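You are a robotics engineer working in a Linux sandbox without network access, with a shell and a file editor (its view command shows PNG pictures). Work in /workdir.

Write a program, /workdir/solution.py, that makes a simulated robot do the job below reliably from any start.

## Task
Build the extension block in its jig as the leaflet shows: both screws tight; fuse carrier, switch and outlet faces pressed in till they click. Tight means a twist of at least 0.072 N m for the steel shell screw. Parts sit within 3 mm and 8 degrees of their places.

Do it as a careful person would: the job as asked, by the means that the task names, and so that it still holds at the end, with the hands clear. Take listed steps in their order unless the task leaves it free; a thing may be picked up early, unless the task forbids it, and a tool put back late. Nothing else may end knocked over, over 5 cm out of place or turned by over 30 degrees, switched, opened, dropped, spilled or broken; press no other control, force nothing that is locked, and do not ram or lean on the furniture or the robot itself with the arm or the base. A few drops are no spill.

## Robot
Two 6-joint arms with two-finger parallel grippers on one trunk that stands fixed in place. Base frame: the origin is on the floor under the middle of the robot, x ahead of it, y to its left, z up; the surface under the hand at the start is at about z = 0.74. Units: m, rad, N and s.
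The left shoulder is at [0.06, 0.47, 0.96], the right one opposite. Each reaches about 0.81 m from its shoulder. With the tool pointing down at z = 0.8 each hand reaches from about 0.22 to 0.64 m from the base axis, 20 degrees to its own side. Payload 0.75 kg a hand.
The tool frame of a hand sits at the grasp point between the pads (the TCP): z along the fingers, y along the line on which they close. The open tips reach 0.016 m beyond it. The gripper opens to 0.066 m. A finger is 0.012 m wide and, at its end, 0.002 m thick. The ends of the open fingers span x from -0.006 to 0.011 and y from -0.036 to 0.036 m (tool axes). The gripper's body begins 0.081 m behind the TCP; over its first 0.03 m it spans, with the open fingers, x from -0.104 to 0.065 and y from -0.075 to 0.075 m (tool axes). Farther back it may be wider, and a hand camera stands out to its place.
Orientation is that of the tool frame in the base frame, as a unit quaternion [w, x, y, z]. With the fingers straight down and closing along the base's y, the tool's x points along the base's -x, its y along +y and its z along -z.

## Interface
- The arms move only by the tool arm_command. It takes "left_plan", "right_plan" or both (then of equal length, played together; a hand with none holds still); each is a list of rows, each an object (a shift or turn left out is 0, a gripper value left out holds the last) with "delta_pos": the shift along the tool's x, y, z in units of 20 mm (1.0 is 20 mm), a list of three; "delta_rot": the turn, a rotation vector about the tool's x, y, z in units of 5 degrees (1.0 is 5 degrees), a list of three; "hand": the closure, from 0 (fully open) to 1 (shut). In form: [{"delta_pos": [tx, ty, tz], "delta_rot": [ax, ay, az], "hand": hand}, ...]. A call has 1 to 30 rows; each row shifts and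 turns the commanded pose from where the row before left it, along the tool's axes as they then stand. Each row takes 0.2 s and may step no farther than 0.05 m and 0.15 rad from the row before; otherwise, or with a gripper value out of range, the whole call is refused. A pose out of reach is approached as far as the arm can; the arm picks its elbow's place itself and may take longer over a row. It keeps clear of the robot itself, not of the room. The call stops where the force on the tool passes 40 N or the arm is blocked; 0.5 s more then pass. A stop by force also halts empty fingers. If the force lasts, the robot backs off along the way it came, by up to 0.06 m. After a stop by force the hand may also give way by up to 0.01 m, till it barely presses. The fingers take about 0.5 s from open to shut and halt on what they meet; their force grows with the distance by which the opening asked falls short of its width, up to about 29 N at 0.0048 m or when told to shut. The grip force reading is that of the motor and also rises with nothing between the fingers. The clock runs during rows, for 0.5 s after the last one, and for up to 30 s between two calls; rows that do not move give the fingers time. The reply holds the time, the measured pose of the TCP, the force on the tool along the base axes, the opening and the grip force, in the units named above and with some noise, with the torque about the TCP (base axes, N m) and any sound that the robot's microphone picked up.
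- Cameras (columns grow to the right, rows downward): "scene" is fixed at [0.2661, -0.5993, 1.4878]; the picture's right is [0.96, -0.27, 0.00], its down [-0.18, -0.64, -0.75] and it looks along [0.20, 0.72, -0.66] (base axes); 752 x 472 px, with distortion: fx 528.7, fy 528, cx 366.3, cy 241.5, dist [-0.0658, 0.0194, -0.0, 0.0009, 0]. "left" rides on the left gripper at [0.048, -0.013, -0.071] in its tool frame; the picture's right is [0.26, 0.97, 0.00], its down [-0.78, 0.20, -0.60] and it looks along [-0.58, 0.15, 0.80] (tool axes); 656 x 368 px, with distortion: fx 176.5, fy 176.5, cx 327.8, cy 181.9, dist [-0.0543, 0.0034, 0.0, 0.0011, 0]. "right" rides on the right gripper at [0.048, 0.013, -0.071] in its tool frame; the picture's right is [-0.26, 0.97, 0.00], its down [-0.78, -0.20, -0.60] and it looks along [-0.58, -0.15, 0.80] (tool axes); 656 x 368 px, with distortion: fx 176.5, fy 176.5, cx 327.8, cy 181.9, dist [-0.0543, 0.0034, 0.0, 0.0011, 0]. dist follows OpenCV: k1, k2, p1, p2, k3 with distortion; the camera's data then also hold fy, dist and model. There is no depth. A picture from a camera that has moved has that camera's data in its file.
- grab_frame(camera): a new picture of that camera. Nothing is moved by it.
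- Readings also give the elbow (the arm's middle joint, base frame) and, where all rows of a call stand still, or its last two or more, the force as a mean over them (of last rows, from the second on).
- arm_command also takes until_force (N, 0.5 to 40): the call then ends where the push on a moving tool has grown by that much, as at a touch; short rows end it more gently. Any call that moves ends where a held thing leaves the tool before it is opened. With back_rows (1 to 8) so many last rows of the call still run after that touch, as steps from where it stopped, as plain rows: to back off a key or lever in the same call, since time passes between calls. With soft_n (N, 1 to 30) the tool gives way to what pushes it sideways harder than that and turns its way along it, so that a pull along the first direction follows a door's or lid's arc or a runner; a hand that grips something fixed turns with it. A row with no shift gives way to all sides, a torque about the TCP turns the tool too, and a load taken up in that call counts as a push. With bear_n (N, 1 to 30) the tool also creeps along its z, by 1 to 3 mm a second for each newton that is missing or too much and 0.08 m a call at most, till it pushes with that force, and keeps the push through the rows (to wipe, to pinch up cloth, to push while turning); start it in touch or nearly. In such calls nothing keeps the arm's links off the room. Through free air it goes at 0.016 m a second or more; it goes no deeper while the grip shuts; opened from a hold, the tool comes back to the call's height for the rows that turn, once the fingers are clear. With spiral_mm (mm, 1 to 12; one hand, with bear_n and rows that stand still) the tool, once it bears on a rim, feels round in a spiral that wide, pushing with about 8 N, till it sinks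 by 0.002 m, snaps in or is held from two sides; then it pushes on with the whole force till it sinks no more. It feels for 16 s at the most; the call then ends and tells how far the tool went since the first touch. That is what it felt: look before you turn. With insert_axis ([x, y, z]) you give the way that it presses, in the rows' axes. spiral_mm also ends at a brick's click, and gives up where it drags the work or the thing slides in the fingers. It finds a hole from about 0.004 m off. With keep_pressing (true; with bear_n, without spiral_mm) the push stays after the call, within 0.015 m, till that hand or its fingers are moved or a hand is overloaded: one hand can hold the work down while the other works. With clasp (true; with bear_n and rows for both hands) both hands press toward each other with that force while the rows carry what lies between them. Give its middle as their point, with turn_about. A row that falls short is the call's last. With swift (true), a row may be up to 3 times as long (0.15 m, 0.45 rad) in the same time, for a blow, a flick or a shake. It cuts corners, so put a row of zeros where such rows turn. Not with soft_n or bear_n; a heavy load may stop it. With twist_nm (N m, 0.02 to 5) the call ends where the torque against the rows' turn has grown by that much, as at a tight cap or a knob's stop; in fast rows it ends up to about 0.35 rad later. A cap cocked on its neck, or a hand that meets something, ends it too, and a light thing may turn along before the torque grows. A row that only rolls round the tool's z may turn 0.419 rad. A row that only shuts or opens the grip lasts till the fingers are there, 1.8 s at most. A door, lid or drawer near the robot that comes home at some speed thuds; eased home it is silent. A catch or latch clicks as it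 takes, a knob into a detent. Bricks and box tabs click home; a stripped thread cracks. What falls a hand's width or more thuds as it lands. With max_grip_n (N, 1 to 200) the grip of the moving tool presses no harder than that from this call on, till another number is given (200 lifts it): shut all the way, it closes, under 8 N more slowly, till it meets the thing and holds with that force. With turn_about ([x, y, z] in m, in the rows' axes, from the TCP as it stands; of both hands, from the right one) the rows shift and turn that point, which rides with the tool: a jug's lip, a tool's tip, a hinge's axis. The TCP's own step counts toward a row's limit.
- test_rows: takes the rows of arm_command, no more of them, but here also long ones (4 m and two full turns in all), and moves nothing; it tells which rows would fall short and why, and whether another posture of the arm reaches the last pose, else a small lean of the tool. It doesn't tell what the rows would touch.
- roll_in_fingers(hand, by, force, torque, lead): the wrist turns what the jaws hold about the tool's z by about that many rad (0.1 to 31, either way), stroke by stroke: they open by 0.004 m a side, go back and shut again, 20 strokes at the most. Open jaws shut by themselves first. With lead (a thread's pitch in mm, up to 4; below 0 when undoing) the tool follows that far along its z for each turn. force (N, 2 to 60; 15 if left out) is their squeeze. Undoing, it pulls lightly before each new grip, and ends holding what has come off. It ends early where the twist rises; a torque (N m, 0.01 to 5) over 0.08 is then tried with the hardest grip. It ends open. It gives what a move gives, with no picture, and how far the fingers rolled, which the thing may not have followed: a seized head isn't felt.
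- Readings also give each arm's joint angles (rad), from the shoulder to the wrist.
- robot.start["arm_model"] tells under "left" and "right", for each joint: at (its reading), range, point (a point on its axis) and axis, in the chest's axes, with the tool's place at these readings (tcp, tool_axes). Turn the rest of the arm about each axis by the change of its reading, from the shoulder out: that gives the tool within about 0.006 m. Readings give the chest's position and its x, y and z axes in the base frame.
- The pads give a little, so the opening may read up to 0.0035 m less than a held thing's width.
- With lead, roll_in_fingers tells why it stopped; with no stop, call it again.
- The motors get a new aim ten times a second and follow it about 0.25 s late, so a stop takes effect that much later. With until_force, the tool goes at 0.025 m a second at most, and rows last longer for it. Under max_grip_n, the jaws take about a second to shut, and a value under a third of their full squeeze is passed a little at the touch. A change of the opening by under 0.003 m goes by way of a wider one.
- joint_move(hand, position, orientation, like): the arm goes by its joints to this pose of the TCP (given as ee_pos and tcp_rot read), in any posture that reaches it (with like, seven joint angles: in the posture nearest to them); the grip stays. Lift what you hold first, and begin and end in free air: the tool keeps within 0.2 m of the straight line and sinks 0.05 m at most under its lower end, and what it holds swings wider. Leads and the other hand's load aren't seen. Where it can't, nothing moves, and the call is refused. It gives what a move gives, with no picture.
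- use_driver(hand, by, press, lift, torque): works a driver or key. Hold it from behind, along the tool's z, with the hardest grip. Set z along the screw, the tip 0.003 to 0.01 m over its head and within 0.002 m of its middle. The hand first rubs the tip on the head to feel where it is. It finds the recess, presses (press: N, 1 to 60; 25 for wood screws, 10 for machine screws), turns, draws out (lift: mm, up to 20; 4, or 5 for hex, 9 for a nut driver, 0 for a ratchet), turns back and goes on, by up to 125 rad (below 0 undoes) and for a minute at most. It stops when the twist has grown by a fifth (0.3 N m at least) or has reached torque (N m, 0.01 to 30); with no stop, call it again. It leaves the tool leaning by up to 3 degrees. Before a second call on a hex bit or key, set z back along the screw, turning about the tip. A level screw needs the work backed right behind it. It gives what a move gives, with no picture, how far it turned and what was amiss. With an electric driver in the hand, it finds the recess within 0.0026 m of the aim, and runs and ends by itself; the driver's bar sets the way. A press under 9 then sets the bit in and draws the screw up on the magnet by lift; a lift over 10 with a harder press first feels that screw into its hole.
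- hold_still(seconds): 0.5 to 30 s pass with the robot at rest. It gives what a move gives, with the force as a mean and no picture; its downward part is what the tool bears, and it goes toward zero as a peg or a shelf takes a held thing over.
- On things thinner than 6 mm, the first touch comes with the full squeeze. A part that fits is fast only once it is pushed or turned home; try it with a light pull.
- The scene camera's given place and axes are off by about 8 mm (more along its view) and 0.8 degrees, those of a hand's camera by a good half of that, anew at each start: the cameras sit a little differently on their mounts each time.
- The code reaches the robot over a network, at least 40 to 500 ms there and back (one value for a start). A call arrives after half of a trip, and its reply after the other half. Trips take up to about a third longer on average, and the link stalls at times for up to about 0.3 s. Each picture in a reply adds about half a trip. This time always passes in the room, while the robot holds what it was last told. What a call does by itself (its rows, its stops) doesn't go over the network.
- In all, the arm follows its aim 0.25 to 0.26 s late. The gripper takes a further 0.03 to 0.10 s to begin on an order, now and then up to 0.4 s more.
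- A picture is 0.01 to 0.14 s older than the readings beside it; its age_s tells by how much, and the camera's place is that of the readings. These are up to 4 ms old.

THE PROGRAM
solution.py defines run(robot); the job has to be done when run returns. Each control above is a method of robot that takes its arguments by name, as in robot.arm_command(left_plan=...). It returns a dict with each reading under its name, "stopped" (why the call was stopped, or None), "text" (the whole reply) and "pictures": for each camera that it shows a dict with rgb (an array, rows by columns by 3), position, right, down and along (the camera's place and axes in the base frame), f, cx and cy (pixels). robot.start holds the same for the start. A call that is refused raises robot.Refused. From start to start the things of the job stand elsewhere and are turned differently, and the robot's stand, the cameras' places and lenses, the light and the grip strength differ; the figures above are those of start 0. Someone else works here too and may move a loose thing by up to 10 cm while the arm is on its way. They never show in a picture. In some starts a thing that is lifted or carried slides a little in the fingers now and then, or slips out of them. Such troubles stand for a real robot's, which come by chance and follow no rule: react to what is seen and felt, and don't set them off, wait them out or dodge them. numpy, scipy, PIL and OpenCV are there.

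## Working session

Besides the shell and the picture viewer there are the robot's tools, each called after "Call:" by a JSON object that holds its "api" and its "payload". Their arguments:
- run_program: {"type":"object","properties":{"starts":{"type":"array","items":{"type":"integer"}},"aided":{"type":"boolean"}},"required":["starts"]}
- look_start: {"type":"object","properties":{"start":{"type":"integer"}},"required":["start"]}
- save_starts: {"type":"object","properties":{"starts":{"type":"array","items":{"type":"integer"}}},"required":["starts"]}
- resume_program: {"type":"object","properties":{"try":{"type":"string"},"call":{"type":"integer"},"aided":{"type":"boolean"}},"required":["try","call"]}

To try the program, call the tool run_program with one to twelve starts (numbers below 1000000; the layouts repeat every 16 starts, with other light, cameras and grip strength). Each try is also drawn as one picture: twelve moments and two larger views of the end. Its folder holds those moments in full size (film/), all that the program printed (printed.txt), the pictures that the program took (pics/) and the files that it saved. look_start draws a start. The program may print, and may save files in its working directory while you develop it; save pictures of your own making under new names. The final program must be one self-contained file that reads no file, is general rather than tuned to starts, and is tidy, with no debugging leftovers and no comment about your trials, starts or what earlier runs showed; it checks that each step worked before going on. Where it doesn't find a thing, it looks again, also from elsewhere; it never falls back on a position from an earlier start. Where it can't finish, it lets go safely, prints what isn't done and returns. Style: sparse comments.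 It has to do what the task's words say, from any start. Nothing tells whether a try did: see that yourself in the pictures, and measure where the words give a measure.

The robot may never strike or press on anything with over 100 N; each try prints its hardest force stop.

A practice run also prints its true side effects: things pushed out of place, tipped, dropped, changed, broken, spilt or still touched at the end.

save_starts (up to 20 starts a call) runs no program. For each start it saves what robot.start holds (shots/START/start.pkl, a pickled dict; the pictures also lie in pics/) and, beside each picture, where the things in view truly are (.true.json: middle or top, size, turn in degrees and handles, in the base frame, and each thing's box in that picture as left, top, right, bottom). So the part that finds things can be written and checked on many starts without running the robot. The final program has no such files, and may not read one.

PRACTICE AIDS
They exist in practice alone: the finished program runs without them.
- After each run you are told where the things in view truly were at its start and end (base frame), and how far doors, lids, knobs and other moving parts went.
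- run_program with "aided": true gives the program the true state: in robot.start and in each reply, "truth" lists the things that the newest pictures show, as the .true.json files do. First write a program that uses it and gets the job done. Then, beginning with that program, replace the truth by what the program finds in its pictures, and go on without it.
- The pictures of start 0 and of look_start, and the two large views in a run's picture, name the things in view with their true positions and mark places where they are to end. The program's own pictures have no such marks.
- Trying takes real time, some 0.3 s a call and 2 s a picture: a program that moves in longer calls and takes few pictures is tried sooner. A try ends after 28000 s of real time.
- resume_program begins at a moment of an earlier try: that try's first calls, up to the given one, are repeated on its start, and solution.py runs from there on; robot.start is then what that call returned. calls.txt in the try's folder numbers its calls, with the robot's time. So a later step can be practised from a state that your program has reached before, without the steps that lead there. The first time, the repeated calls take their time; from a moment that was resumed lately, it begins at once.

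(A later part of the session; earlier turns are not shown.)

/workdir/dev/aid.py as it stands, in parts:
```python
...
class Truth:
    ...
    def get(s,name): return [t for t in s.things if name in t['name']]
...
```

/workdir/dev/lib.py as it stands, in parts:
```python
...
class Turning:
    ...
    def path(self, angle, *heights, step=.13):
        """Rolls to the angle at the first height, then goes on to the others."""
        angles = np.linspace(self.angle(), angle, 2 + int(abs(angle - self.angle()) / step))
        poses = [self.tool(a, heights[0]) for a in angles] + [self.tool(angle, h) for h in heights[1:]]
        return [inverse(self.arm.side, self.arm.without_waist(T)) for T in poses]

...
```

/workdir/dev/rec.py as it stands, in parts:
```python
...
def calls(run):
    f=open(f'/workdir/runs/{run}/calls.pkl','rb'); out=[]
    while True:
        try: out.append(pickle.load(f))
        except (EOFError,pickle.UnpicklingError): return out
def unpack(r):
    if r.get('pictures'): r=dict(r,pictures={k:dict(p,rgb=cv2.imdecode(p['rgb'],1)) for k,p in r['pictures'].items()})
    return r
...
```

```bash
cd /workdir/runs; awk '/CHECKPOINT near/{f=1} f' 019_start14/log.txt | head -100 | cut -c1-190
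```

```text
[180 421s c62] CHECKPOINT near
[180 421s c62] plan contact strip 0.36
[180 421s c62] pick contact strip left cost 0.36 0.36 tilt 0.16 q [-0.555  0.518  1.837 -0.002  0.784  1.   ]
[185 436s c63]    look 0.52 735 [ 0.  -0.1  0.1 -2.7 -0.9  1.9]
[185 436s c63]   refit contact strip 1.21 0.56 0.75 [-0.6 -0.  -0.   0.2  0.5  2.2] err [ 1. -0.  0.] tilt 0/0 yaw 90/-90.0
[188 440s c63]   at [ 0.1  0.9  0.1  1.3 -0.5 -1.2]
[189 442s c63]   width 2.6 [ 0.2  1.1 -0.2  2.9 -2.  -1.1]
[195 455s c64]    look 0.45 322 [ 0.5 -0.   0.5  1.5  3.1  1.5]
[195 455s c64]   held contact strip 0.85 [ 0.8  0.2 -2.1  0.1  0.7  0.3] err [ 1. -1.  2.] tilt 0/0 yaw -90/90.0
[195 455s c64] CHECKPOINT carried
[197 460s c64]    peck [0.0, 0.0, 11.0, 0.0] -> [-0.8, 0.1, 9.5, 0.2] miss [-0.6, 0.0, 0.0, 0.2] -808.76 true z 7 c [-3, -1, 7] t 1
[198 462s c64]    peck [0.0, 0.0, 9.0, 0.0] -> [-1.3, -1.4, 5.8, -0.0] miss [-1.7, -1.1, -2.6, 0.2] -808.94 true z 3 c [-4, -1, 3] t 1
[199 465s c64]    peck [0.0, 0.0, 7.0, 0.0] -> [0.6, 1.1, 7.7, -0.1] miss [-1.2, -0.3, -2.6, 0.1] -809.16 true z 5 c [-2, 1, 5] t 0
[206 472s c64]    felt [-4.  -1.6 -0.6 -3.2 -1.8 -0.1 -0.7]
[206 472s c64]    landed [0.9, 0.5, -4.3, -0.1] true z -6 c [-1, 1, -7] t 0
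[207 473s c64]    sink 0 [1.0, 0.4, -4.4, -0.1] true z -6 c [-1, 1, -7] t 1
[208 475s c64]    sink 1 [2.3, 0.4, -4.3, -1.1] true z -6 c [0, 1, -7] t 0
[209 478s c64]    sink 2 [1.8, -1.4, -4.3, -1.0] true z -6 c [-1, 0, -7] t 1
[210 480s c64]    sink 3 [2.3, 0.4, -4.3, -0.1] true z -6 c [0, 1, -7] t 1
[211 482s c64]    sink 4 [0.3, -0.4, -4.3, -1.0] true z -6 c [-1, 1, -7] t 0
[212 484s c64]    sink 5 [2.8, 0.2, -4.4, 0.9] true z -6 c [0, -1, -7] t 1
[213 487s c64]    sink 6 [2.2, 0.3, -4.4, -1.2] true z -6 c [-1, 1, -7] t 1
[214 489s c64]    sink 7 [1.2, -0.4, -4.4, -2.0] true z -6 c [-1, 1, -7] t 0
[215 491s c64]    sink 8 [2.6, 0.1, -4.4, -0.0] true z -6 c [0, 1, -7] t 1
[216 494s c64]    sink 9 [0.3, 0.2, -4.5, 0.5] true z -6 c [-1, 1, -7] t 0
[217 496s c64]    sink 10 [2.6, -0.6, -4.6, -0.7] true z -6 c [0, 1, -7] t 1
[218 496s c65]    look 0.46 366 [ 0.9  1.   0.2 -3.6  3.6  3.3]
[218 496s c65]   held contact strip 0.94 [-1.9 -0.2 -5.7  0.  -2.7 -0.4] err [1. 1. 8.] tilt 2/1 yaw -90/90.0
[218 496s c65]   on rim [-0.1, 0.5, 1.2, -0.1] true z -6 c [0, 1, -7] t 1
[219 499s c65]    peck [0.4, 0.4, -4.0, 0.0] -> [-1.1, 1.1, 1.3, 0.2] miss [-2.3, 0.2, -2.6, 0.2] -801.52 true z -6 c [-1, -1, -7] t 1
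[220 502s c65]    peck [0.4, 0.4, -4.0, 0.0] -> [0.3, 1.1, 1.3, 0.2] miss [-2.3, 0.7, -2.6, 0.4] -800.65 true z -6 c [0, 1, -7] t 0
[221 504s c65]    peck [0.6, 0.3, -4.0, 0.0] -> [-0.6, 0.4, 1.3, 0.0] miss [-3.1, 0.9, -2.6, 0.4] -799.45 true z -6 c [-1, 1, -7] t 0
[222 506s c65]    peck [0.6, 0.3, -4.0, 0.1] -> [-0.1, 0.3, 1.3, 0.3] miss [-3.6, 0.9, -2.6, 0.6] -799.56 true z -6 c [0, 1, -7] t 0
[223 509s c65]    peck [0.8, 0.2, -4.0, -0.0] -> [0.1, 0.8, 1.4, -0.1] miss [-4.1, 1.3, -2.6, 0.5] -798.8 true z -6 c [0, 1, -7] t 0
[224 511s c65]    peck [0.8, 0.2, -4.0, 0.1] -> [0.2, 1.1, 1.4, 0.0] miss [-4.5, 2.0, -2.6, 0.5] -798.62 true z -6 c [0, 1, -7] t 0
[225 514s c65]    peck [0.9, 0.2, -4.0, -0.0] -> [0.3, 0.6, 1.4, 0.2] miss [-4.9, 2.2, -2.6, 0.6] -795.14 true z -6 c [0, 1, -7] t 0
[226 516s c65]    peck [0.9, 0.1, -4.0, -0.0] -> [0.3, 1.1, 1.3, -0.3] miss [-5.3, 2.9, -2.6, 0.4] -795.9 true z -6 c [0, 2, -7] t 0
[227 518s c65]    peck [0.9, 0.1, -4.0, 0.1] -> [0.4, 0.5, 1.3, 0.1] miss [-5.7, 3.2, -2.6, 0.4] -795.17 true z -6 c [0, 1, -7] t 1
[228 521s c65]    peck [0.0, 0.0, 7.0, 0.0] -> [2.3, -1.4, 8.8, 0.1] miss [-4.1, 2.2, -2.6, 0.5] -799.86 true z 1 c [2, -1, 1] t 1
[230 523s c65]    felt [-0.5 -0.4]
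[230 523s c65]    landed [2.8, -0.8, 7.9, -0.0] true z -0 c [2, -1, 0] t 1
[231 523s c65]    look 0.45 371 [ 0.5  0.3 -0.3  0.6  2.3 -2.4]
[231 523s c65]   held contact strip 0.81 [1.8 0.  4.9 0.  2.6 0.5] err [ 2. -2.  2.] tilt 3/1 yaw -91/90.0
[231 523s c65]   on rim [4.5, -0.5, 2.8, -0.6] true z -1 c [2, -1, 0] t 1
[232 526s c65]    peck [0.1, 0.3, -4.0, 0.0] -> [1.1, -0.2, -1.6, -0.2] miss [-3.3, 1.8, -2.6, 0.4] -798.44 true z -4 c [-1, 0, -5] t 1
[233 527s c65]    sink 0 [1.5, -0.1, -3.0, -0.3] true z -6 c [0, 0, -6] t 1
[234 528s c65]    sink 0 [1.3, -0.1, -3.4, -0.2] true z -6 c [0, 0, -6] t 1
[235 530s c66]    sink 1 [-0.2, 0.4, -3.7, -1.5] true z -6 c [-2, 1, -6] t 1
[236 533s c66]    sink 2 [0.2, 0.1, -3.9, 1.0] true z -6 c [-2, 0, -6] t 1
[237 535s c66]    sink 3 [1.6, 1.5, -3.5, 0.1] true z -6 c [0, 1, -6] t 1
[238 537s c66]    sink 4 [-0.2, -0.1, -3.8, 0.6] true z -6 c [-1, 0, -7] t 1
[239 540s c66]    sink 5 [1.7, 0.1, -3.3, -0.3] true z -6 c [0, 0, -6] t 1
[240 542s c66]    sink 6 [0.4, 1.1, -3.7, -1.6] true z -6 c [-1, 1, -6] t 1
[241 544s c66]    sink 7 [-0.1, -0.4, -3.9, -0.3] true z -6 c [-2, 0, -7] t 1
[242 546s c66]    sink 8 [2.1, 0.7, -3.9, -0.7] true z -6 c [0, 1, -7] t 1
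[243 548s c66]    sink 9 [-0.5, -0.1, -3.9, -0.4] true z -6 c [-1, 0, -7] t 1
[244 551s c66]    sink 10 [1.4, 0.1, -3.3, 1.0] true z -6 c [0, 0, -6] t 1
[245 553s c66]    peck [0.0, 0.3, -4.0, 0.0] -> [-0.6, -0.0, -2.3, 0.4] miss [-3.8, 1.6, -2.6, 0.7] -796.77 true z -5 c [-1, 0, -5] t 1
[246 555s c66]    sink 0 [-0.2, -0.1, -3.4, 0.4] true z -6 c [-1, 0, -6] t 1
[247 556s c66]    sink 0 [1.1, 0.1, -3.7, 0.5] true z -6 c [-1, 0, -6] t 1
[248 558s c66]    sink 1 [-0.1, 0.6, -3.7, -0.3] true z -6 c [-1, 1, -6] t 1
[249 560s c66]    sink 2 [-0.1, 0.1, -3.8, 1.8] true z -6 c [-2, 0, -7] t 1
[250 562s c66]    sink 3 [1.3, 1.4, -3.7, 0.4] true z -6 c [-1, -1, -7] t 1
[251 565s c66]    sink 4 [-0.6, -0.4, -3.2, -0.8] true z -6 c [-1, 0, -6] t 0
[252 567s c66]    sink 5 [1.2, -0.4, -2.4, 0.4] true z -5 c [-1, 0, -5] t 1
[253 570s c66]    sink 6 [-0.1, 1.0, -3.4, -1.0] true z -6 c [-2, 1, -6] t 1
[254 572s c66]    sink 7 [0.0, -0.3, -3.6, -0.5] true z -6 c [-1, 0, -6] t 1
[255 574s c66]    sink 8 [1.3, 0.3, -3.6, 1.7] true z -6 c [0, 0, -6] t 1
[256 576s c66]    sink 9 [-0.3, -0.1, -3.6, -0.0] true z -6 c [-1, 0, -6] t 1
[257 578s c66]    sink 10 [0.8, -0.2, -3.0, 1.9] true z -6 c [-1, 0, -6] t 1
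[258 581s c66]    peck [0.3, 0.3, -4.0, 0.2] -> [0.3, 0.1, -1.5, 0.4] miss [-3.7, 1.4, -2.6, 0.8] -797.05 true z -4 c [-1, 0, -4] t 1
[259 582s c66]    sink 0 [0.3, -0.2, -3.1, 0.4] true z -5 c [-2, 0, -6] t 1
[260 583s c66]    sink 0 [1.0, -0.1, -3.5, 0.5] true z -6 c [-1, 0, -7] t 1
[261 585s c66]    sink 1 [0.2, 0.8, -3.7, -0.4] true z -6 c [-1, 1, -7] t 1
[262 587s c66]    sink 2 [0.1, -0.2, -3.5, -0.4] true z -6 c [-1, 0, -6] t 1
[263 590s c66]    sink 3 [0.8, 0.9, -3.6, 0.7] true z -6 c [-1, -1, -6] t 1
[264 592s c66]    sink 4 [-0.6, -0.2, -2.5, 0.2] true z -5 c [-1, 0, -5] t 1
[265 594s c66]    sink 5 [1.2, 0.2, -0.8, -0.5] true z -6 c [0, 0, -4] t 3
[266 597s c66]    sink 6 [0.6, 1.2, -1.3, -1.2] true z -5 c [-1, 0, -4] t 2
[267 600s c66]    sink 7 [-0.7, -0.4, -1.8, 0.5] true z -6 c [-1, 0, -5] t 2
[268 602s c66]    sink 8 [2.0, 1.7, -0.7, -0.3] true z -6 c [0, 1, -3] t 4
[269 604s c66]    sink 9 [-1.1, -0.0, -1.6, 0.8] true z -6 c [-2, 0, -4] t 3
[270 606s c66]    sink 10 [2.6, -0.4, -0.1, 0.2] true z -5 c [1, 0, -3] t 4
[271 609s c66]    peck [0.1, 0.6, -4.0, 0.0] -> [-0.8, 0.1, -1.6, -0.3] miss [-4.4, 1.1, -2.6, 0.6] -797.13 true z -6 c [-1, 0, -4] t 3
[272 610s c66]    sink 0 [-0.8, 0.1, -1.7, -0.3] true z -6 c [-1, 0, -4] t 3
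[273 612s c66]    sink 1 [-0.1, 0.8, -1.6, -1.3] true z -6 c [-1, 0, -4] t 3
[274 614s c66]    sink 2 [0.3, -0.5, 0.0, -0.1] true z -5 c [0, 0, -3] t 3
[275 617s c66]    sink 3 [-1.1, 0.6, -1.8, 0.6] true z -6 c [-1, 1, -4] t 2
[276 619s c66]    sink 4 [-0.9, 0.5, -0.5, -1.5] true z -5 c [-1, 1, -3] t 3
[277 622s c66]    sink 5 [1.7, 0.0, 0.6, 0.5] true z -4 c [1, 0, -2] t 3
[278 624s c66]    sink 6 [-1.1, 1.2, 0.4, 0.6] true z -4 c [-2, 1, -2] t 3
[279 627s c66]    sink 7 [-0.6, -0.4, 1.2, -0.8] true z -4 c [-1, 0, -2] t 3
[280 629s c66]    sink 8 [0.8, 0.2, 1.3, -0.9] true z -3 c [0, 0, -1] t 3
[281 632s c66]    sink 9 [-1.2, -0.9, 2.8, -0.7] true z -2 c [-2, -1, 0] t 3
[282 634s c66]    sink 10 [1.4, -1.3, 3.9, 1.0] true z -0 c [0, -1, 1] t 2
[283 636s c66]    peck [0.3, 0.7, -4.0, 0.1] -> [-0.8, 0.0, -0.8, 0.2] miss [-5.1, 0.6, -2.6, 0.7] -798.2 true z -4 c [-1, 0, -4] t 2
[284 639s c66]    peck [0.4, 0.7, -4.0, -0.1] -> [0.3, 1.0, -0.0, -0.3] miss [-5.1, 0.7, -2.6, 0.6] -798.5 true z -3 c [0, 1, -3] t 2
[285 641s c66]    peck [0.5, -0.0, -4.0, 0.1] -> [-0.1, -0.4, 1.2, 0.1] miss [-5.6, 0.5, -2.6, 0.5] -797.91 true z -2 c [-1, 0, -1] t 1
[286 644s c66]    peck [-1.0, 0.7, -4.0, -0.0] -> [-0.9, -0.5, -1.1, -0.1] miss [-5.6, -0.4, -2.6, 0.5] -798.64 true z -4 c [-1, 0, -4] t 1
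[287 646s c66]    peck [-1.0, 0.7, -4.0, -0.0] -> [1.0, 2.1, 3.0, -0.0] miss [-4.2, 0.6, -2.6, 0.5] -798.69 true z 1 c [0, 2, 0] t 1
```

```bash
cd /workdir/runs; for s in 7 13 9; do echo == $s; awk '/CHECKPOINT near/{f=1} f' 019_start$s/log.txt | grep -E "pick|held|landed|on rim|TROUBLE|sink 10|IN |refit|set down" | head -34 | cut -c1-150 | sed 's/contact strip//'; done
```

```text
== 7
[180 400s c89] pick  left cost 0.36 0.36 tilt 0.08 q [-0.658  0.605  1.671  0.001  0.865  0.908]
[185 414s c90]   refit  1.09 0.47 0.73 [ 0.5  0.6 -0.1  0.5 -2.4  1.2] err [ 2. -1.  1.] tilt 0/0 yaw 90/-90.0
[195 432s c91]   held  0.76 [-0.3  0.3 -2.1  0.  -2.2  0.3] err [ 1. -0.  2.] tilt 2/1 yaw -91/90.0
[207 447s c91]    landed [0.7, 0.9, -3.9, -0.1] true z -6 c [-1, 0, -7] t 0
[218 469s c91]    sink 10 [0.9, 1.1, -4.2, 0.1] true z -6 c [-1, -1, -7] t 0
[219 469s c92]   held  0.79 [ 1.4 -0.5 -4.5 -0.1 -0.4 -0.4] err [ 2. -2.  6.] tilt 1/0 yaw -90/90.0
[219 469s c92]   on rim [1.5, 1.4, -0.0, 0.4] true z -6 c [-1, -1, -7] t 0
[235 497s c92]    landed [-0.4, -0.1, 0.1, 0.1] true z -6 c [-2, -1, -7] t 1
[236 497s c93]   held  0.73 [ 0.1 -0.3 -0.4 -0.1 -0.1 -0.2] err [ 1. -2.  7.] tilt 1/1 yaw -90/90.0
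[236 497s c93]   on rim [0.6, 0.9, 0.4, 0.3] true z -6 c [-2, -1, -7] t 1
[253 526s c93]    landed [0.4, 0.4, 1.2, -0.0] true z -6 c [-2, 0, -6] t 1
[254 526s c93]   held  0.81 [-1.5 -0.1  0.4 -0.3 -0.1  0.2] err [ 0. -0.  6.] tilt 1/1 yaw -90/90.0
[254 526s c93]   on rim [-1.1, 0.9, 0.7, -0.3] true z -6 c [-2, 0, -6] t 1
[255 529s c93] TROUBLE the  does not go in
[261 544s c95]   held  1.0 [-0.2  0.2 -2.1 -0.   0.1  0.1] err [-0. -0.  8.] tilt 1/3 yaw 90/-90.0
[266 550s c95] set down  [-15. -60.   0.] [ 0.3 -0.4  8.2  0.1 -5.  -3.1] 0
[269 555s c95] pick  left cost 0.36 0.36 tilt 0.12 q [-0.606  0.691  1.502 -0.002  0.95   0.96 ]
[273 560s c95]   refit  1.06 0.44 0.71 [ 1.1  0.8 -0.   0.6  0.3  4. ] err [ 1. -1.  1.] tilt 0/0 yaw 91/-90.0
[284 578s c96]   held  0.75 [-0.5  0.3 -2.1  0.1 -2.4  0.1] err [ 0. -1.  2.] tilt 2/1 yaw -90/90.0
[294 591s c96]    landed [1.3, 1.0, -0.8, 0.1] true z -6 c [1, 0, -3] t 4
[295 591s c97]   held  0.72 [ 0.  -0.1 -1.1  0.1 -0.  -0.1] err [-0. -0.  3.] tilt 1/4 yaw -90/90.0
[295 591s c97]   on rim [1.1, 0.3, 0.6, 0.1] true z -6 c [1, 0, -3] t 4
[311 619s c97]    landed [-0.2, 0.1, 0.4, -0.1] true z -6 c [-1, 0, -4] t 4
[312 619s c97]   held  0.68 [-0.7 -0.  -1.7  0.  -2.3 -0. ] err [-0. -0.  5.] tilt 2/4 yaw -90/90.0
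[312 619s c97]   on rim [-1.0, 0.4, 1.9, 0.0] true z -6 c [-1, 0, -4] t 4
[320 629s c98]    landed [-0.3, 0.1, 1.9, 0.1] true z -6 c [0, -1, -3] t 4
[321 629s c98]   held  0.7 [-0.1  0.1  1.4  0.1  0.1  0. ] err [0. 0. 3.] tilt 1/4 yaw -90/90.0
[321 629s c98]   on rim [-0.2, -0.1, 0.6, -0.2] true z -6 c [0, -1, -3] t 4
[335 662s c98] TROUBLE the  does not go in
[340 668s c99]   held  1.05 [ 0.3 -0.  -0.   0.   0.3  0.2] err [0. 0. 4.] tilt 1/5 yaw -90/90.0
[346 675s c99] set down  [-135.  -60.    0.] [ 1.5 -1.8  3.6 -7.2 -8.5  1.8] 0
[349 679s c100] pick  left cost 0.36 0.36 tilt 0.0 q [-1.002  0.913  1.062  0.     1.166  0.569]
[354 691s c100]   refit  1.01 0.44 0.64 [ 0.2 -0.5 -0.  -0.3 -1.7 -4.2] err [-0.  0.  0.] tilt 0/0 yaw 90/-90.0
[365 715s c101]   held  0.76 [-0.8  0.3 -1.9 -0.  -0.2  0.2] err [ 0. -1.  0.] tilt 1/1 yaw -91/90.0
== 13
[357 894s c193] pick  left cost 0.36 0.36 tilt 0.23 q [-0.56   0.522  1.826  0.003  0.791  0.992]
[362 909s c193]   refit  1.13 0.48 0.77 [ 0.  -0.9 -0.1  0.4 -2.2 -0.4] err [ 1. -1.  1.] tilt 0/0 yaw 90/-90.0
[373 928s c195]   held  0.87 [-3.6  0.3 -1.7 -0.1 -2.7  0.1] err [1. 0. 2.] tilt 3/0 yaw -90/90.0
[383 942s c195]    landed [0.3, -0.2, -0.6, 0.2] true z -6 c [1, 1, -3] t 4
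[384 942s c195]   held  0.95 [ 0.2  0.2 -0.7 -0.1 -0.1 -0.1] err [-0. -0.  3.] tilt 0/4 yaw -90/90.0
[384 942s c195]   on rim [0.5, -0.8, 0.1, 0.3] true z -6 c [1, 1, -3] t 4
[403 975s c196]    landed [-1.9, 5.3, -4.0, 0.0] true z -6 c [-1, 7, -7] t 2
[406 978s c196]   held  1.07 [ 0.1 -0.7 -5.4  0.1 -0.1 -0.1] err [ 0. -0.  8.] tilt 3/3 yaw -87/92.0
[406 978s c196]   on rim [-3.7, 9.8, 1.4, 2.5] true z -6 c [-3, 11, -7] t 3
[410 985s c196]    landed [0.2, 1.3, 8.5, -0.0] true z 1 c [0, 3, 0] t 1
[411 985s c197]   held  0.88 [-0.1  0.2  8.3 -0.1  0.2  0.6] err [ 1. -1. -0.] tilt 0/1 yaw -91/90.0
[411 985s c197]   on rim [0.6, 2.5, 0.2, -1.3] true z 1 c [0, 3, 0] t 1
[414 992s c197] IN  [-1.0, -0.3, -6.3, -0.0] true z -6 c [-1, -1, -6] t 1
[420 999s c198] pick  left cost 0.36 0.36 tilt 0.49 q [-0.513  0.603  1.666  0.005  0.865  1.037]
[425 1013s c198]   refit  1.14 0.48 0.77 [ 0.1 -0.6  0.   0.5 -0.1  6.8] err [-3. -0.  1.] tilt 0/0 yaw 91/-90.0
[435 1032s c199]   held  0.87 [-1.6  0.2 -1.8  0.  -2.7  0.1] err [-1.  0.  4.] tilt 3/0 yaw -90/90.0
[444 1045s c199]    landed [-1.5, -0.3, 0.7, -0.6] true z -6 c [0, 1, -4] t 4
[445 1045s c200]   held  1.05 [ 0.   0.1  0.4  0.1 -0.1 -0. ] err [-0.  1.  4.] tilt 1/4 yaw -90/90.0
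[445 1045s c200]   on rim [-1.7, -0.8, 0.3, -0.5] true z -6 c [0, 1, -4] t 4
[461 1074s c200]    landed [-1.6, 0.5, 0.2, 0.3] true z -6 c [0, 0, -4] t 4
[462 1074s c201]   held  1.05 [ 0.1  0.1 -0.5 -0.   0.   0.1] err [-0.  1.  4.] tilt 1/4 yaw -90/90.0
[462 1074s c201]   on rim [-1.7, -0.6, 0.7, 0.4] true z -6 c [0, 0, -4] t 4
[483 1111s c201]    landed [-5.2, 6.6, -2.7, 0.6] true z -6 c [-3, 7, -7] t 2
[485 1112s c201]   held  0.76 [-0.1 -0.5 -3.2  0.  -0.4 -0.3] err [-1.  0.  7.] tilt 5/3 yaw -88/91.0
[485 1112s c201]   on rim [-6.2, 11.9, 2.4, 1.6] true z -5 c [-5, 13, -5] t 3
[490 1125s c201] TROUBLE the  does not go in
[496 1140s c203]   held  1.12 [-0.6  0.2 -0.  -0.1 -2.6 -0.2] err [ 0. -2.  7.] tilt 3/1 yaw 90/-90.0
[501 1146s c203] set down  [  0. -60.   0.] [ 0.2 -1.7  6.6 -9.7 -0.2  1.2] 0
[504 1151s c203] pick  left cost 0.36 0.36 tilt 0.0 q [-0.966  0.808  1.265  0.     1.068  0.589]
[508 1154s c203]   refit  1.19 0.57 0.73 [ 0.8  1.4  0.   0.4  0.7 -5.7] err [ 0. -2.  0.] tilt 0/0 yaw 90/-90.0
[519 1181s c204]   held  0.85 [-0.8  0.4 -2.   0.1 -2.5  0.1] err [ 1. -0.  3.] tilt 3/1 yaw -90/90.0
[530 1196s c204]    landed [0.7, 0.7, -0.9, 0.2] true z -6 c [1, 0, -3] t 4
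[531 1196s c205]   held  1.02 [-0.1  0.1 -0.5  0.  -0.1  0.1] err [-0. -0.  3.] tilt 0/4 yaw -90/90.0
[531 1196s c205]   on rim [0.6, -1.0, -0.1, 0.5] true z -6 c [1, 0, -3] t 4
== 9
[396 958s c167] pick  left cost 0.36 0.36 tilt 0.03 q [-0.558  0.547  1.786 -0.     0.808  1.019]
[401 973s c168]   refit  1.31 0.67 0.74 [-0.2 -1.4 -0.1  0.   0.4 -3.3] err [-1. -1.  1.] tilt 0/0 yaw 90/-90.0
[411 992s c169]   held  1.15 [-0.2 -0.1  0.4 -0.1 -2.3  0.3] err [-0. -0.  0.] tilt 3/1 yaw -91/89.0
[423 1008s c169]    landed [1.5, 0.8, -2.9, -0.4] true z -6 c [2, 0, -3] t 4
[434 1031s c169]    sink 10 [2.1, -0.1, -2.6, 0.6] true z -6 c [2, 0, -3] t 4
[435 1031s c170]   held  1.12 [-0.3 -0.2 -3.4  0.  -0.2  0.3] err [-0.  0.  3.] tilt 0/4 yaw -90/90.0
[435 1031s c170]   on rim [0.9, 0.5, 0.6, 0.4] true z -6 c [2, 0, -3] t 4
[451 1060s c170]    landed [-0.2, -0.2, 0.4, -0.0] true z -6 c [1, -1, -3] t 4
[452 1060s c171]   held  1.12 [-0.2 -0.2  0.2 -0.  -0.   0.1] err [1. 1. 3.] tilt 1/4 yaw -91/90.0
[452 1060s c171]   on rim [-0.5, 0.5, 0.1, -0.5] true z -6 c [1, -1, -3] t 4
[470 1090s c171]    landed [0.6, 0.6, -0.3, -0.1] true z -6 c [2, -1, -3] t 4
[471 1090s c172]   held  1.09 [-1.  -0.1 -0.9 -0.   0.1  0.1] err [1. 1. 3.] tilt 1/4 yaw -91/91.0
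[471 1090s c172]   on rim [0.1, 0.4, 0.3, -0.5] true z -6 c [2, -1, -3] t 4
[472 1093s c172] TROUBLE the  does not go in
[478 1110s c173]   held  1.23 [ 1.1  0.   1.4  0.   0.2 -0.3] err [-0. -1.  3.] tilt 0/4 yaw 89/-89.0
[485 1117s c173] set down  [  0. -60.   0.] [-0.  -1.   2.5 -9.9 -0.1  3.5] 0
[488 1123s c173] pick  left cost 0.36 0.36 tilt 0.29 q [-0.5    0.622  1.64   0.001  0.875 -2.063]
[493 1135s c174]   refit  1.34 0.71 0.73 [ 0.  -1.1 -0.2 -0.5  0.5 -0.3] err [-1.  0.  1.] tilt 0/0 yaw -90/-90.0
[503 1150s c174]   held  1.18 [-1.1 -0.1  0.4 -0.1 -0.3  0.1] err [ 1. -0.  0.] tilt 1/0 yaw -91/-90.0
[513 1164s c175]    landed [2.8, 1.3, 0.3, -0.2] true z -0 c [3, 0, 0] t 1
[514 1164s c175]   held  1.18 [ 0.2  0.   0.1  0.  -0.1 -0. ] err [ 0. -1. -0.] tilt 0/1 yaw -90/-90.0
[514 1164s c175]   on rim [3.0, 1.0, -0.1, -0.1] true z -0 c [3, 0, 0] t 1
[516 1168s c175] IN  [-1.2, 0.4, -6.3, 0.1] true z -6 c [-1, -1, -7] t 0
[522 1176s c176] pick  left cost 0.36 0.36 tilt 0.0 q [-0.965  0.817  1.256  0.     1.069  0.616]
[527 1189s c176]   refit  1.37 0.7 0.79 [ 0.7  0.9 -0.  -0.3  0.  19.5] err [ 1. -0.  0.] tilt 0/0 yaw 91/-89.0
[539 1216s c177]   held  1.17 [ 0.9 -0.1 -0.1 -0.  -0.4  0.1] err [ 1.  0. -0.] tilt 1/1 yaw -91/89.0
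[550 1231s c177]    landed [-1.0, 0.7, -3.6, -0.0] true z -6 c [0, 0, -3] t 4
[555 1241s c178] IN  [-2.4, 0.8, -6.1, -0.7] true z -6 c [-1, 0, -6] t 1
[561 1248s c178] pick switch left cost 0.24 0.03 tilt 7.5 q [-0.825  0.397  2.092  0.132  0.752  0.656]
[566 1262s c179]   refit switch 1.38 0.48 0.69 [12.8 -0.6 -0.1 -0.1  0.6 91.8] err [-1. -1. -0.] tilt 0/0 yaw -85/-89.0
[570 1265s c179]   refit switch 1.57 0.61 0.76 [  0.2   0.1  -0.2   2.6   0.5 -91.7] err [-1. -1. -1.] tilt 0/0 yaw -90/-89.0
[589 1303s c180]    landed [1.5, 2.7, -0.3, 0.0] true z -1 c [-1, 3, 1] t 1
[590 1303s c181]   held switch 1.05 [ 1.3 -0.1  0.2  0.  -0.8  0. ] err [ 0.  0. -1.] tilt 1/1 yaw 90/90.0
[590 1303s c181]   on rim [0.3, 2.5, -0.3, -0.0] true z -1 c [-1, 3, 1] t 1
```

```bash
cd /workdir/runs; for s in 9 13; do echo == $s; awk '/CHECKPOINT near/{exit} 1' 019_start$s/log.txt | grep -vE " look |felt|slide|review|  at " | cut -c1-165 | sed -E 's/ c[0-9]+\]/]/; s/ q \[.*//' ; done
```

```text
== 9
[34 87s] leaflet 0.68 [-25. 140.  -6.]
[34 87s] stock outlet face (1.41, True) err [ 0. -0.  0.] tilt 0/0 yaw -145/35.0
[34 87s] stock outlet face (1.37, True) err [ 1. -1.  1.] tilt 0/0 yaw 146/-34.0
[34 87s] stock outlet face (1.25, True) err [ 0. -0.  0.] tilt 0/0 yaw -10/170.0
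[34 87s] stock fuse carrier (1.38, True) err [0. 0. 1.] tilt 0/0 yaw 81/81.0
[34 87s] stock switch (1.38, True) err [ 0.  1. -0.] tilt 0/0 yaw 0/-1.0
[34 87s] stock contact strip (1.23, True) err [-0. -1.  1.] tilt 0/0 yaw -90/-90.0
[34 87s] stock contact strip (1.19, True) err [-0. -0.  1.] tilt 0/0 yaw 90/-90.0
[34 87s] stock upper shell (1.26, True) err [0. 0. 1.] tilt 0/0 yaw -90/-90.0
[34 87s] stock cord sleeve (1.01, True) err [-0. -1.  1.] tilt 0/0 yaw -44/-44.0
[34 87s] stock screw (1.02, True) err [ 0.  0. -0.] tilt 0/0 yaw 15/170.0
[34 87s] stock screw (0.65, True) err [ 97. 407. -18.] tilt 81/0 yaw -81/170.0
[42 146s]   find screw (0.48, 0.26, 0.11) err [ 93. 407. -18.] tilt 82/0 yaw 89/170.0
[48 164s]   find screw (0.53, 0.34, 0.06) err [ 44. 491. -19.] tilt 81/0 yaw -179/170.0
[56 187s]   find screw (0.6, 0.31, 0.21) err [-225.  490.  -18.] tilt 81/0 yaw -8/170.0
[63 204s]   find screw (0.6, 0.31, 0.19) err [-220.  489.  -19.] tilt 82/0 yaw -176/170.0
[76 247s]   find screw (0.65, 0.39, 0.15) err [-215.  494.  -19.] tilt 81/0 yaw 174/170.0
[83 267s]   find screw (0.55, 0.32, 0.1) err [-218.  493.  -19.] tilt 82/0 yaw -180/170.0
[90 290s]   find screw (0.57, 0.31, 0.15) err [-169.  489.  -18.] tilt 82/0 yaw -176/170.0
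[97 310s]   find screw (0.68, 0.4, 0.18) err [-183.  489.  -19.] tilt 81/0 yaw -176/170.0
[132 395s]   find screw (0.72, 0.37, 0.29) err [-1.  1.  1.] tilt 81/81 yaw -19/103.0
[138 410s]   find screw (0.78, 0.28, 0.46) err [ 6. -0.  7.] tilt 0/81 yaw 16/103.0
[138 410s] CHECKPOINT stock
[138 410s] pick outlet face left cost 0.23 0.0 tilt 0.14
[144 427s]   refit outlet face 1.31 0.6 0.84 [ 0.5  0.3 -0.6 -0.2  0.2 -2.2] err [ 1. -0.  0.] tilt 0/0 yaw 146/-34.0
[148 433s]   width 37.7 [ 0.6  0.5 -1.2  1.7 -0.7  8.4]
[160 453s] set down outlet face [-150. -105.    0.] [ 0.4 -0.2  0.2 -2.1 -7.8  3.9] 1
[163 458s]    err [ 1.  1. -0.] tilt 0/0 yaw -90/90.0
[163 458s] pick outlet face left cost 0.29 0.0 tilt 0.04
[168 470s]   refit outlet face 1.34 0.65 0.82 [ 0.4 -1.1 -0.1 -0.4 -1.6  7.4] err [ 1. -1.  0.] tilt 0/0 yaw -10/170.0
[172 476s]   width 37.9 [ 0.7  0.3 -0.6 -6.4 -3.5 -9.4]
[184 498s] set down outlet face [-165.  -45.    0.] [ 0.6  0.6 -0.4 -1.  -5.2  3.3] 1
[187 502s]    err [ 1.  1. -0.] tilt 0/0 yaw -90/90.0
[187 502s] pick switch left cost 0.33 0.0 tilt 0.04
[193 522s]   refit switch 1.52 0.65 0.64 [ 0.1 -1.4 -0.  -0.4 -1.  -5.5] err [ 0. -1. -1.] tilt 0/0 yaw -0/-1.0
[198 528s]   width 24.8 [ 0.9  1.3 -0.9  2.6 -2.3 -5.7]
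[213 562s] set down switch [-195.  -120.    -0.2] [ 0.   0.4 -0.6  1.5 -7.8 -0.5] 1
[216 567s]    err [ 0.  1. -0.] tilt 0/0 yaw -90/-90.0
[216 567s] pick screw right cost 0.96 0.5 tilt 7.51
[222 582s]   refit screw 0.81 0.3 0.48 [-0.5 -3.7 -0.   0.2  0.3 -2.8] err [ 5. -4.  7.] tilt 0/81 yaw 16/103.0
[227 590s]   width 0.2 [-0.5 -0.6 -1.3 -0.7  1.9  8.3]
[227 590s] TROUBLE the screw is not held as it should be
[236 608s]   find screw (0.69, 0.34, 0.29) err [-1.  1.  1.] tilt 81/81 yaw -15/103.0
[242 623s]   find screw (0.74, 0.27, 0.42) err [6. 2. 7.] tilt 0/81 yaw 93/103.0
[258 680s]   find screw (0.8, 0.36, 0.44) err [114. 226.  14.] tilt 180/0 yaw -148/170.0
[265 698s]   find screw (0.82, 0.47, 0.47) err [117. 223.   8.] tilt 47/0 yaw -90/170.0
[283 748s] handle left 0.16 [-248.4    0.    17. ] 14.3 [ 0.1 -0.6  0.1  8.5 -5.5 -0.5]
[290 764s] handle right 0.34 [188.993 -33.     17.636] 27.8 [-0.3  2.   1.4 -1.6  0.7 -2.8]
[296 772s]    >> arm_command stopped in row 3 (right hand): the held thing left the tool; the commanded pose is now the measured one stopped in row 3 (right han
[351 860s] jig 0.5 [20.7 -1.3  0.6 -1.2  0.2 68.9]
[359 882s] handle left 0.16 [-248.4    0.    17. ] 0.9 [  1.7   7.7   4.7 -79.8  37.5   9.7]
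[367 894s] handle left 0.16 [-248.4    0.    17. ] 14.9 [  2.    7.8  -1.  -76.6  37.6  13.9]
[373 908s] handle right 0.19 [182.218 -33.     17.044] 27.8 [-0.5  0.7 -0.5  4.8  2.2 -2.1]
[396 958s] jig 0.52 [ 1.7 -0.1  0.1  0.4  1.6 -3.9]
== 13
[34 79s] leaflet 0.63 [-73. 103.  -5.]
[34 79s] stock outlet face (1.27, True) err [ 0. -1. -0.] tilt 0/0 yaw -0/0.0
[34 79s] stock outlet face (1.25, True) err [-0. -0.  0.] tilt 0/0 yaw 11/11.0
[34 79s] stock outlet face (1.19, False) err [ 1. -0. -1.] tilt 22/23 yaw 97/96.0
[34 79s] stock fuse carrier (1.24, True) err [ 1.  1. -0.] tilt 90/90 yaw 39/94.0
[34 79s] stock switch (1.25, True) err [ 1. -1.  0.] tilt 0/0 yaw 71/-109.0
[34 79s] stock contact strip (1.12, True) err [ 0. -0.  1.] tilt 0/0 yaw 90/-90.0
[34 79s] stock contact strip (0.95, True) err [ 0. -1.  0.] tilt 0/0 yaw 89/-90.0
[34 79s] stock upper shell (1.26, True) err [ 0. -0. -0.] tilt 0/0 yaw -90/-90.0
[34 79s] stock cord sleeve (1.03, True) err [-0.  1. -0.] tilt 0/0 yaw 92/93.0
[34 79s] stock screw (0.95, True) err [ 1.  1. -0.] tilt 0/0 yaw 14/87.0
[34 79s] stock screw (0.62, True) err [ 4.  1. -0.] tilt 0/0 yaw -1/-79.0
[41 123s]   find outlet face (1.16, 0.54, 0.86) err [ 1.  0. -0.] tilt 22/23 yaw -84/96.0
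[49 150s]   find fuse carrier (1.31, 0.39, 0.87) err [1. 1. 0.] tilt 90/90 yaw -74/94.0
[57 177s]   find contact strip (1.1, 0.49, 0.71) err [-0.  0.  1.] tilt 0/0 yaw 90/-90.0
[64 199s]   find screw (0.69, 0.32, 0.29) err [-0.  1. -0.] tilt 0/0 yaw 14/-79.0
[70 211s]   find screw (0.67, 0.34, 0.22) err [-1.  1. -0.] tilt 0/0 yaw 14/-79.0
[76 224s]   find screw (0.76, 0.38, 0.31) err [-0.  1. -0.] tilt 0/0 yaw 16/-79.0
[82 236s]   find screw (0.73, 0.35, 0.3) err [-1.  1. -0.] tilt 0/0 yaw 16/-79.0
[82 236s]   find screw None None
[97 290s]   find screw (0.43, 0.18, 0.14) err [ 66. 450.  -6.] tilt 82/0 yaw 174/87.0
[105 319s]   find screw (0.46, 0.19, 0.17) err [ 51. 154.  -6.] tilt 81/0 yaw 141/-79.0
[145 434s]   find screw (0.48, 0.28, 0.07) err [333. 435.  -7.] tilt 82/0 yaw -1/87.0
[151 448s]   find screw (0.48, 0.3, 0.04) err [246. 452.  -7.] tilt 82/0 yaw -2/87.0
[158 468s]   find screw (0.43, 0.23, 0.07) err [331. 436.  -7.] tilt 82/0 yaw 3/87.0
[158 468s] CHECKPOINT stock
[158 468s] pick outlet face left cost 0.29 0.03 tilt 7.53
[162 478s]   refit outlet face 1.33 0.63 0.83 [ 1.4  0.4 -0.3  0.2  0.3 -0.5] err [ 2. -0. -1.] tilt 0/0 yaw -0/0.0
[166 484s]   width 30.1 [ 0.5  0.2 -0.5  1.6 -2.1  0.3]
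[177 500s] set down outlet face [-150. -105.    0.] [ 0.2 -1.   0.5 -9.5 -2.4 -0.9] 1
[180 504s]    err [ 0.  1. -0.] tilt 0/0 yaw -90/-90.0
[180 504s] pick outlet face left cost 0.45 0.03 tilt 7.47
[185 517s]   refit outlet face 1.33 0.73 0.83 [  0.8  -0.2  -1.1  23.1 -15.7  10. ] err [ 2. -0. -1.] tilt 23/23 yaw -83/96.0
[189 523s]   width 29.8 [-0.4 -0.5 -0.6 -8.9  2.4 -4. ]
[199 536s] set down outlet face [-165.  -45.    0.] [-1.1  0.2  1.6 -7.7 10.   0.4] 1
[202 540s]    err [-0.  0. -0.] tilt 0/0 yaw -90/90.0
[202 540s] pick fuse carrier right cost 4.37 2.74 tilt 45.02
[207 552s]   refit fuse carrier 1.24 0.41 0.84 [  0.8  -1.2  -0.6   0.4   2.6 -44.7] err [ 2.  0. -0.] tilt 90/90 yaw -150/94.0
[212 559s]   width 26.8 [-0.7 -0.1 -0.8 -3.7  4.  -7.6]
[225 580s] set down fuse carrier [135.  -60.   -0.2] [ 1.5  0.9 -1.   7.  -3.   1.7] 2
[228 585s]    err [ 1.  0. -0.] tilt 0/0 yaw -30/-31.0
[228 585s] pick screw left cost 0.59 0.14 tilt 15.01
[234 601s]   refit screw 0.99 0.44 0.53 [ 0.6 -1.8 -0.   0.1  0.1 -5.2] err [ 1. -1. -0.] tilt 0/0 yaw 14/87.0
[239 607s]   width 7.5 [ 0.6 -0.4  0.8 -0.7 -6.5  4.5]
[251 624s] set down screw [-210. -105.    0.] [ 0.8  0.3  0.  -4.   1.4 -1.2] 5
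[254 628s]    err [-1. -2. -0.] tilt 0/0 yaw -90/-17.0
[275 695s]   find cord sleeve None None
[288 743s]   find cord sleeve (0.89, 0.26, 0.72) err [ 0.  0. -0.] tilt 0/0 yaw 82/82.0
[295 770s]   find cord sleeve (0.9, 0.26, 0.74) err [ 0. -0. -1.] tilt 0/0 yaw 82/82.0
[303 797s] handle left 0.16 [-248.4    0.    17. ] 14.6 [-0.5 -0.8 -0.3  0.7  0.1  2.1]
[310 813s] handle right 1.87 [188.993 -33.     17.636] 27.9 [-0.9  0.2 -1.7 -7.2 -0.8  6.8]
[357 894s] jig 0.45 [ 0.3 -0.1 -0.3 -0.8 -1.4  6.7]
```

```bash
cd /workdir/runs; awk '$1=="[283"{f=1} $1=="[401"{exit} f' 019_start9/log.txt | cut -c1-175 | sed -E 's/ c[0-9]+\]/]/; s/\[None, None\]//; s/\.[0-9]+//g' | awk 'NR<14 || NR%3==0 || !/slide/'; cat ../dev/show.py | head -40
```

```text
[283 748s] handle left 0 [-248    0.    17. ] 14 [ 0 -0  0  8 -5 -0]
[286 758s]    look 0 122 [-0 -0.  -0  2  0  1]
[290 764s] handle right 0 [188 -33.     17] 27 [-0  2.   1 -1  0 -2]
[292 767s]  slide [-3 -1 -0] [-2 -0 -0] [[-4, -0, 0], [-4, -0, 0]] [[19, -4, -4], [19, 9, -4]] 
[294 769s]  slide [-3 -1 -0] [-3 -1.  -1] [[-5, -0, 0], [-5, -0, 0]] [[18, -3, -3], [15, 5, -5]] 
[296 772s]    >> arm_command stopped in row 3 (right hand): the held thing left the tool; the commanded pose is now the measured one stopped in row 3 (right hand): the he
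[296 772s]  slide [-1 -1 -0] [ 3 -8 -4] [[-5, -0, 0], [-4, -1, 0]] [[17, -2, -4], [-10, -8, 2]] [None, 'stopped in row 3 (right hand):
[298 775s]  slide [-8 -1 -0. ] [ 3 -3  1. ] [[-6, -0, 0], [-3, -2, 0]] [[15, -3, -2], [10, 10, -4]] 
[300 777s]  slide [-10  -3  -0] [ 3 -2  1] [[-8, -1, 0], [-3, -2, 0]] [[18, -3, -1], [11, 8, -5]] 
[302 780s]  slide [-10.   -4  -0] [ 1 -0  0] [[-9, -2, 0], [-3, -2, 0]] [[17, -2, -1], [11, 9, -5]] 
[304 782s]  slide [-10  -5  -0] [ 1 -0.   1] [[-11, -2, 0], [-2, -2, 0]] [[18, -1, -0], [10, 8, -4]] 
[306 785s]  slide [-9 -4 -0] [-3  3  0] [[-12, -3, 0], [-3, -1, 0]] [[18, 0, -0], [14, 8, -5]] 
[308 788s]  slide [-9 -4 -0] [-5  6 -0] [[-13, -4, 0], [-4, -1, 0]] [[18, 1, 1], [15, 7, -4]] 
[312 793s]  slide [-8 -2 -0. ] [-4  4 -1] [[-13, -4, 0], [-6, 0, 0]] [[19, 2, 0], [15, 4, -3]] 
[318 800s]  slide [-6 -0  0] [-0 -3 -3] [[-13, -3, 0], [-6, -0, 0]] [[17, 1, 0], [13, 6, -2]] 
[324 808s]  slide [-6  0  0] [-0 -2.  -2] [[-13, -2, 0], [-6, -1, 0]] [[18, -0, 0], [10, 2, -1]] 
[330 814s]  slide [-4  1  0] [-1 -1 -3] [[-13, -2, 0], [-7, -1, 0]] [[16, -1, 1], [15, 6, -1]] 
[336 820s]  slide [-3  1  0] [-0.  -1.  -3] [[-14, -1, 0], [-7, -2, 0]] [[12, -1, 2], [11, 3, -1]] 
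[351 860s] jig 0 [20 -1  0 -1  0 68]
[355 875s]    look 0 122 [ 0 -0 -0 -1 -2 -0]
[359 882s] handle left 0 [-248    0.    17. ] 0 [  1   7   4 -79  37   9]
[363 888s]    look 0 126 [-0 -0 -0 -1.  -2  1]
[367 894s] handle left 0 [-248    0.    17. ] 14 [  2.    7  -1.  -76  37  13]
[369 901s]    look 0 818 [-1.  -0 -1  0 -5  6]
[373 908s] handle right 0 [182 -33.     17] 27 [-0  0 -0  4  2 -2]
[375 911s]  slide [-1  0  0] [-4  0 -0] [[-4, 0, 0], [-4, 0, 0]] [[8, -6, -1], [15, 7, -5]] 
[381 918s]  slide [-0 -0 -0] [-4 -0 -0] [[-5, 0, 0], [-6, 0, 0]] [[3, -4, 0], [13, 4, -4]] 
[396 958s] jig 0 [ 1 -0  0  0  1 -3]
[396 958s] CHECKPOINT near
[396 958s] plan contact strip 0
[396 958s] pick contact strip left cost 0 0 tilt 0 q [-0  0  1 -0.     0  1]
from dbg import *
from rec import *
NAMES={'grey cord sleeve':SLEEVE,'upper block shell':UPPER,'brass contact strip':STRIP,'blue fuse carrier':FUSE,'black mains switch':SWITCH,'steel shell screw':SCREW,'pink outlet face':FACE}
LOGS={}
def getview(run,call):
    if run not in LOGS: LOGS[run]=calls(run)
    fs=sorted(glob.glob(f'/workdir/runs/{run}/dbg/{call:04d}_*.pkl')); d,items=pickle.load(open(fs[0],'rb'))
    for f in fs[1:]: items+=pickle.load(open(f,'rb'))[1]
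    v=View.__new__(View); v.__dict__.update(d); r=unpack(LOGS[run][call][2]); v.rgb=r['pictures'][d['side']]['rgb']; v.range=(cv2.imdecode(d["mask"],0)==0)*np.int16(9999); v.truth=r.get('truth'); v.tag=fs[0].split('_')[-1][:-4]
    return v,[({'lower':LOWER,'closed':CLOSED,'mat':MAT_SHAPE}.get(n) or NAMES[n].shape,T) for n,T in items if n]
if __name__=='__main__':
    ims=[];lab=[]; plain='-p' in sys.argv; full='-f' in sys.argv; args=[a for a in sys.argv[1:] if a[0]!='-']
    for a in args:
        if '_' in a: run=a; continue
        v,items=getview(run,int(a)); ims.append(draw(v,[] if plain else items,size=740 if full else 490,crop=[0,0,656,368] if full else [230,20,430,230] if v.side=='left' else [226,20,426,230],flip=False)); lab.append(f'{a} {v.tag}')
    grid(ims,2 if full else 3,labels=lab)
```

```bash
cd /workdir/dev; python3 show.py -f 019_start9 350 351 355 363 >/dev/null 2>&1 || python3 show.py -f 019_start9 355 363; ls ../runs/019_start9/dbg | awk -F_ '$1>280 && $1<400' | tr '\n' ' '; python3 - <<'E'
import sys; sys.path.insert(0,'.')
from rec import *
import numpy as np
C=calls('019_start9')
for k in (283,290,292,295,296,297,298,304,320,340,351,355,357,358,359,363,365,366,367,373,381,396):
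    r=unpack(C[k][2]); t={x['name']:x for x in r.get('truth',[])}
    g=lambda n:(np.round(np.array(t[n]['centre'])*1e3).astype(int).tolist(),t[n]['yaw']) if n in t else None
    print(k,C[k][0],g('lower block shell'),g('extension block work board'),'L',np.round(np.array(r['left_ee_pos'])*1e3),round(r['left_gripper_width']*1e3,1),'R',np.round(np.array(r['right_ee_pos'])*1e3),round(r['right_gripper_width']*1e3,1))
E
```

```text
0286_look.pkl 0355_look.pkl 0363_look.pkl 0369_look.pkl 283 arm_command None None L [550. 294. 770.] 14.3 R [ 270. -473. 1088.] 66.0
290 arm_command None ([505, 45, 775], -90.0) L [550. 294. 770.] 14.3 R [ 517. -137.  771.] 27.8
292 arm_command None ([500, 45, 775], -90.0) L [544. 295. 770.] 14.3 R [ 512. -137.  771.] 27.8
295 arm_command None ([489, 46, 775], -89.0) L [530. 296. 770.] 14.4 R [ 502. -135.  773.] 27.8
296 arm_command None ([488, 46, 775], -89.0) L [529. 296. 770.] 14.3 R [ 491. -129.  775.] 0.0
297 arm_command None ([488, 46, 775], -89.0) L [529. 296. 770.] 14.4 R [ 491. -128.  775.] 0.0
298 arm_command None ([488, 46, 775], -89.0) L [529. 296. 770.] 14.4 R [ 483. -134.  770.] 0.0
304 arm_command None None L [508. 300. 770.] 14.4 R [ 463. -137.  770.] 0.0
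320 arm_command None ([415, 42, 775], -86.0) L [442. 294. 769.] 15.0 R [ 405. -134.  775.] 0.0
340 arm_command ([436, 44, 765], -86.0) ([391, 41, 775], -86.0) L [418. 293. 769.] 14.8 R [ 382. -136.  775.] 0.0Traceback (most recent call last):
  File "<stdin>", line 8, in <module>
KeyError: 'left_ee_pos'
```

View /workdir/v/a.png

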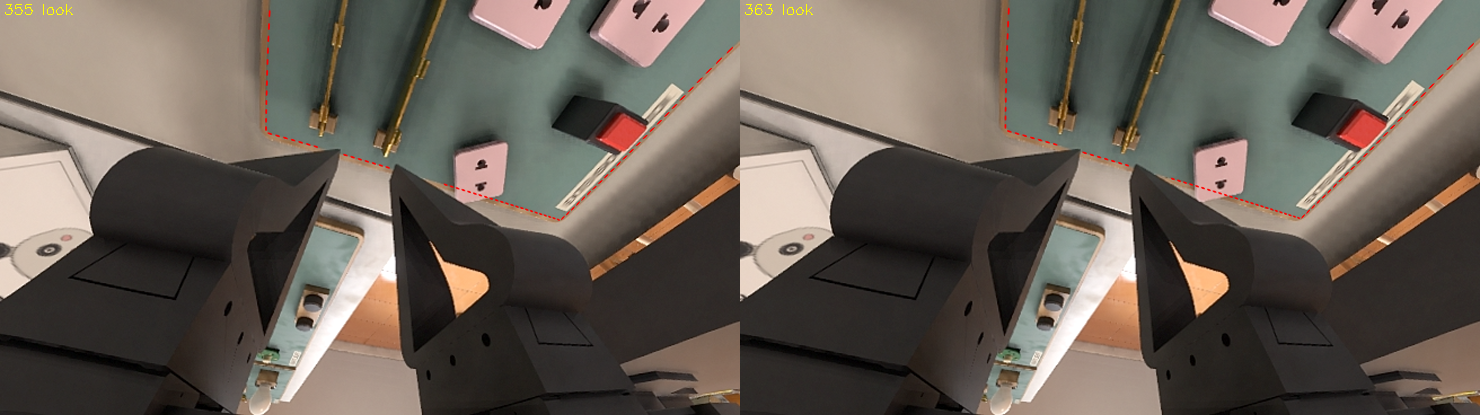

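```bash
cd /workdir/dev; ls ../runs/019_start9/dbg | grep find | tr '\n' ' '; echo; ls ../runs/019_start13/dbg | grep find | tr '\n' ' '; cat z.py | head -30
```

```text
0037_find.pkl 0039_find.pkl 0042_find.pkl 0044_find.pkl 0046_find.pkl 0048_find.pkl 0051_find.pkl 0053_find.pkl 0056_find.pkl 0058_find.pkl 0060_find.pkl 0063_find.pkl 0071_find.pkl 0073_find.pkl 0076_find.pkl 0079_find.pkl 0081_find.pkl 0083_find.pkl 0085_find.pkl 0087_find.pkl 0090_find.pkl 0092_find.pkl 0094_find.pkl 0097_find.pkl 0128_find.pkl 0130_find.pkl 0132_find.pkl 0134_find.pkl 0136_find.pkl 0138_find.pkl 0232_find.pkl 0234_find.pkl 0236_find.pkl 0238_find.pkl 0240_find.pkl 0242_find.pkl 0253_find.pkl 0256_find.pkl 0258_find.pkl 0260_find.pkl 0262_find.pkl 0265_find.pkl 0747_find.pkl 0749_find.pkl 0751_find.pkl 
0037_find.pkl 0039_find.pkl 0041_find.pkl 0045_find.pkl 0047_find.pkl 0049_find.pkl 0052_find.pkl 0054_find.pkl 0057_find.pkl 0060_find.pkl 0062_find.pkl 0064_find.pkl 0066_find.pkl 0068_find.pkl 0070_find.pkl 0072_find.pkl 0074_find.pkl 0076_find.pkl 0078_find.pkl 0080_find.pkl 0082_find.pkl 0092_find.pkl 0094_find.pkl 0097_find.pkl 0100_find.pkl 0102_find.pkl 0105_find.pkl 0138_find.pkl 0141_find.pkl 0145_find.pkl 0147_find.pkl 0149_find.pkl 0151_find.pkl 0153_find.pkl 0156_find.pkl 0158_find.pkl 0284_find.pkl 0286_find.pkl 0288_find.pkl 0290_find.pkl 0292_find.pkl 0295_find.pkl 0588_find.pkl 0590_find.pkl 0592_find.pkl 0608_find.pkl 0610_find.pkl 0612_find.pkl 0698_find.pkl 0701_find.pkl 0703_find.pkl 0889_find.pkl 0891_find.pkl 0893_find.pkl "z.py RUN call[:x0,y0,x1,y1] ... plain + overlay crops"
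from show import *
ims=[];lab=[];crop=[250,30,410,190]
for a in sys.argv[1:]:
    if '_' in a: run=a; continue
    if ',' in a: crop=[int(x) for x in a.split(',')]; continue
    v,items=getview(run,int(a)); items=[(s,T) for s,T in items if s is not MAT_SHAPE]
    ims+=[draw(v,[],700,crop,flip=False),draw(v,items,700,crop,flip=False)]; lab+=[a,v.tag]
grid(ims,2,labels=lab)
```

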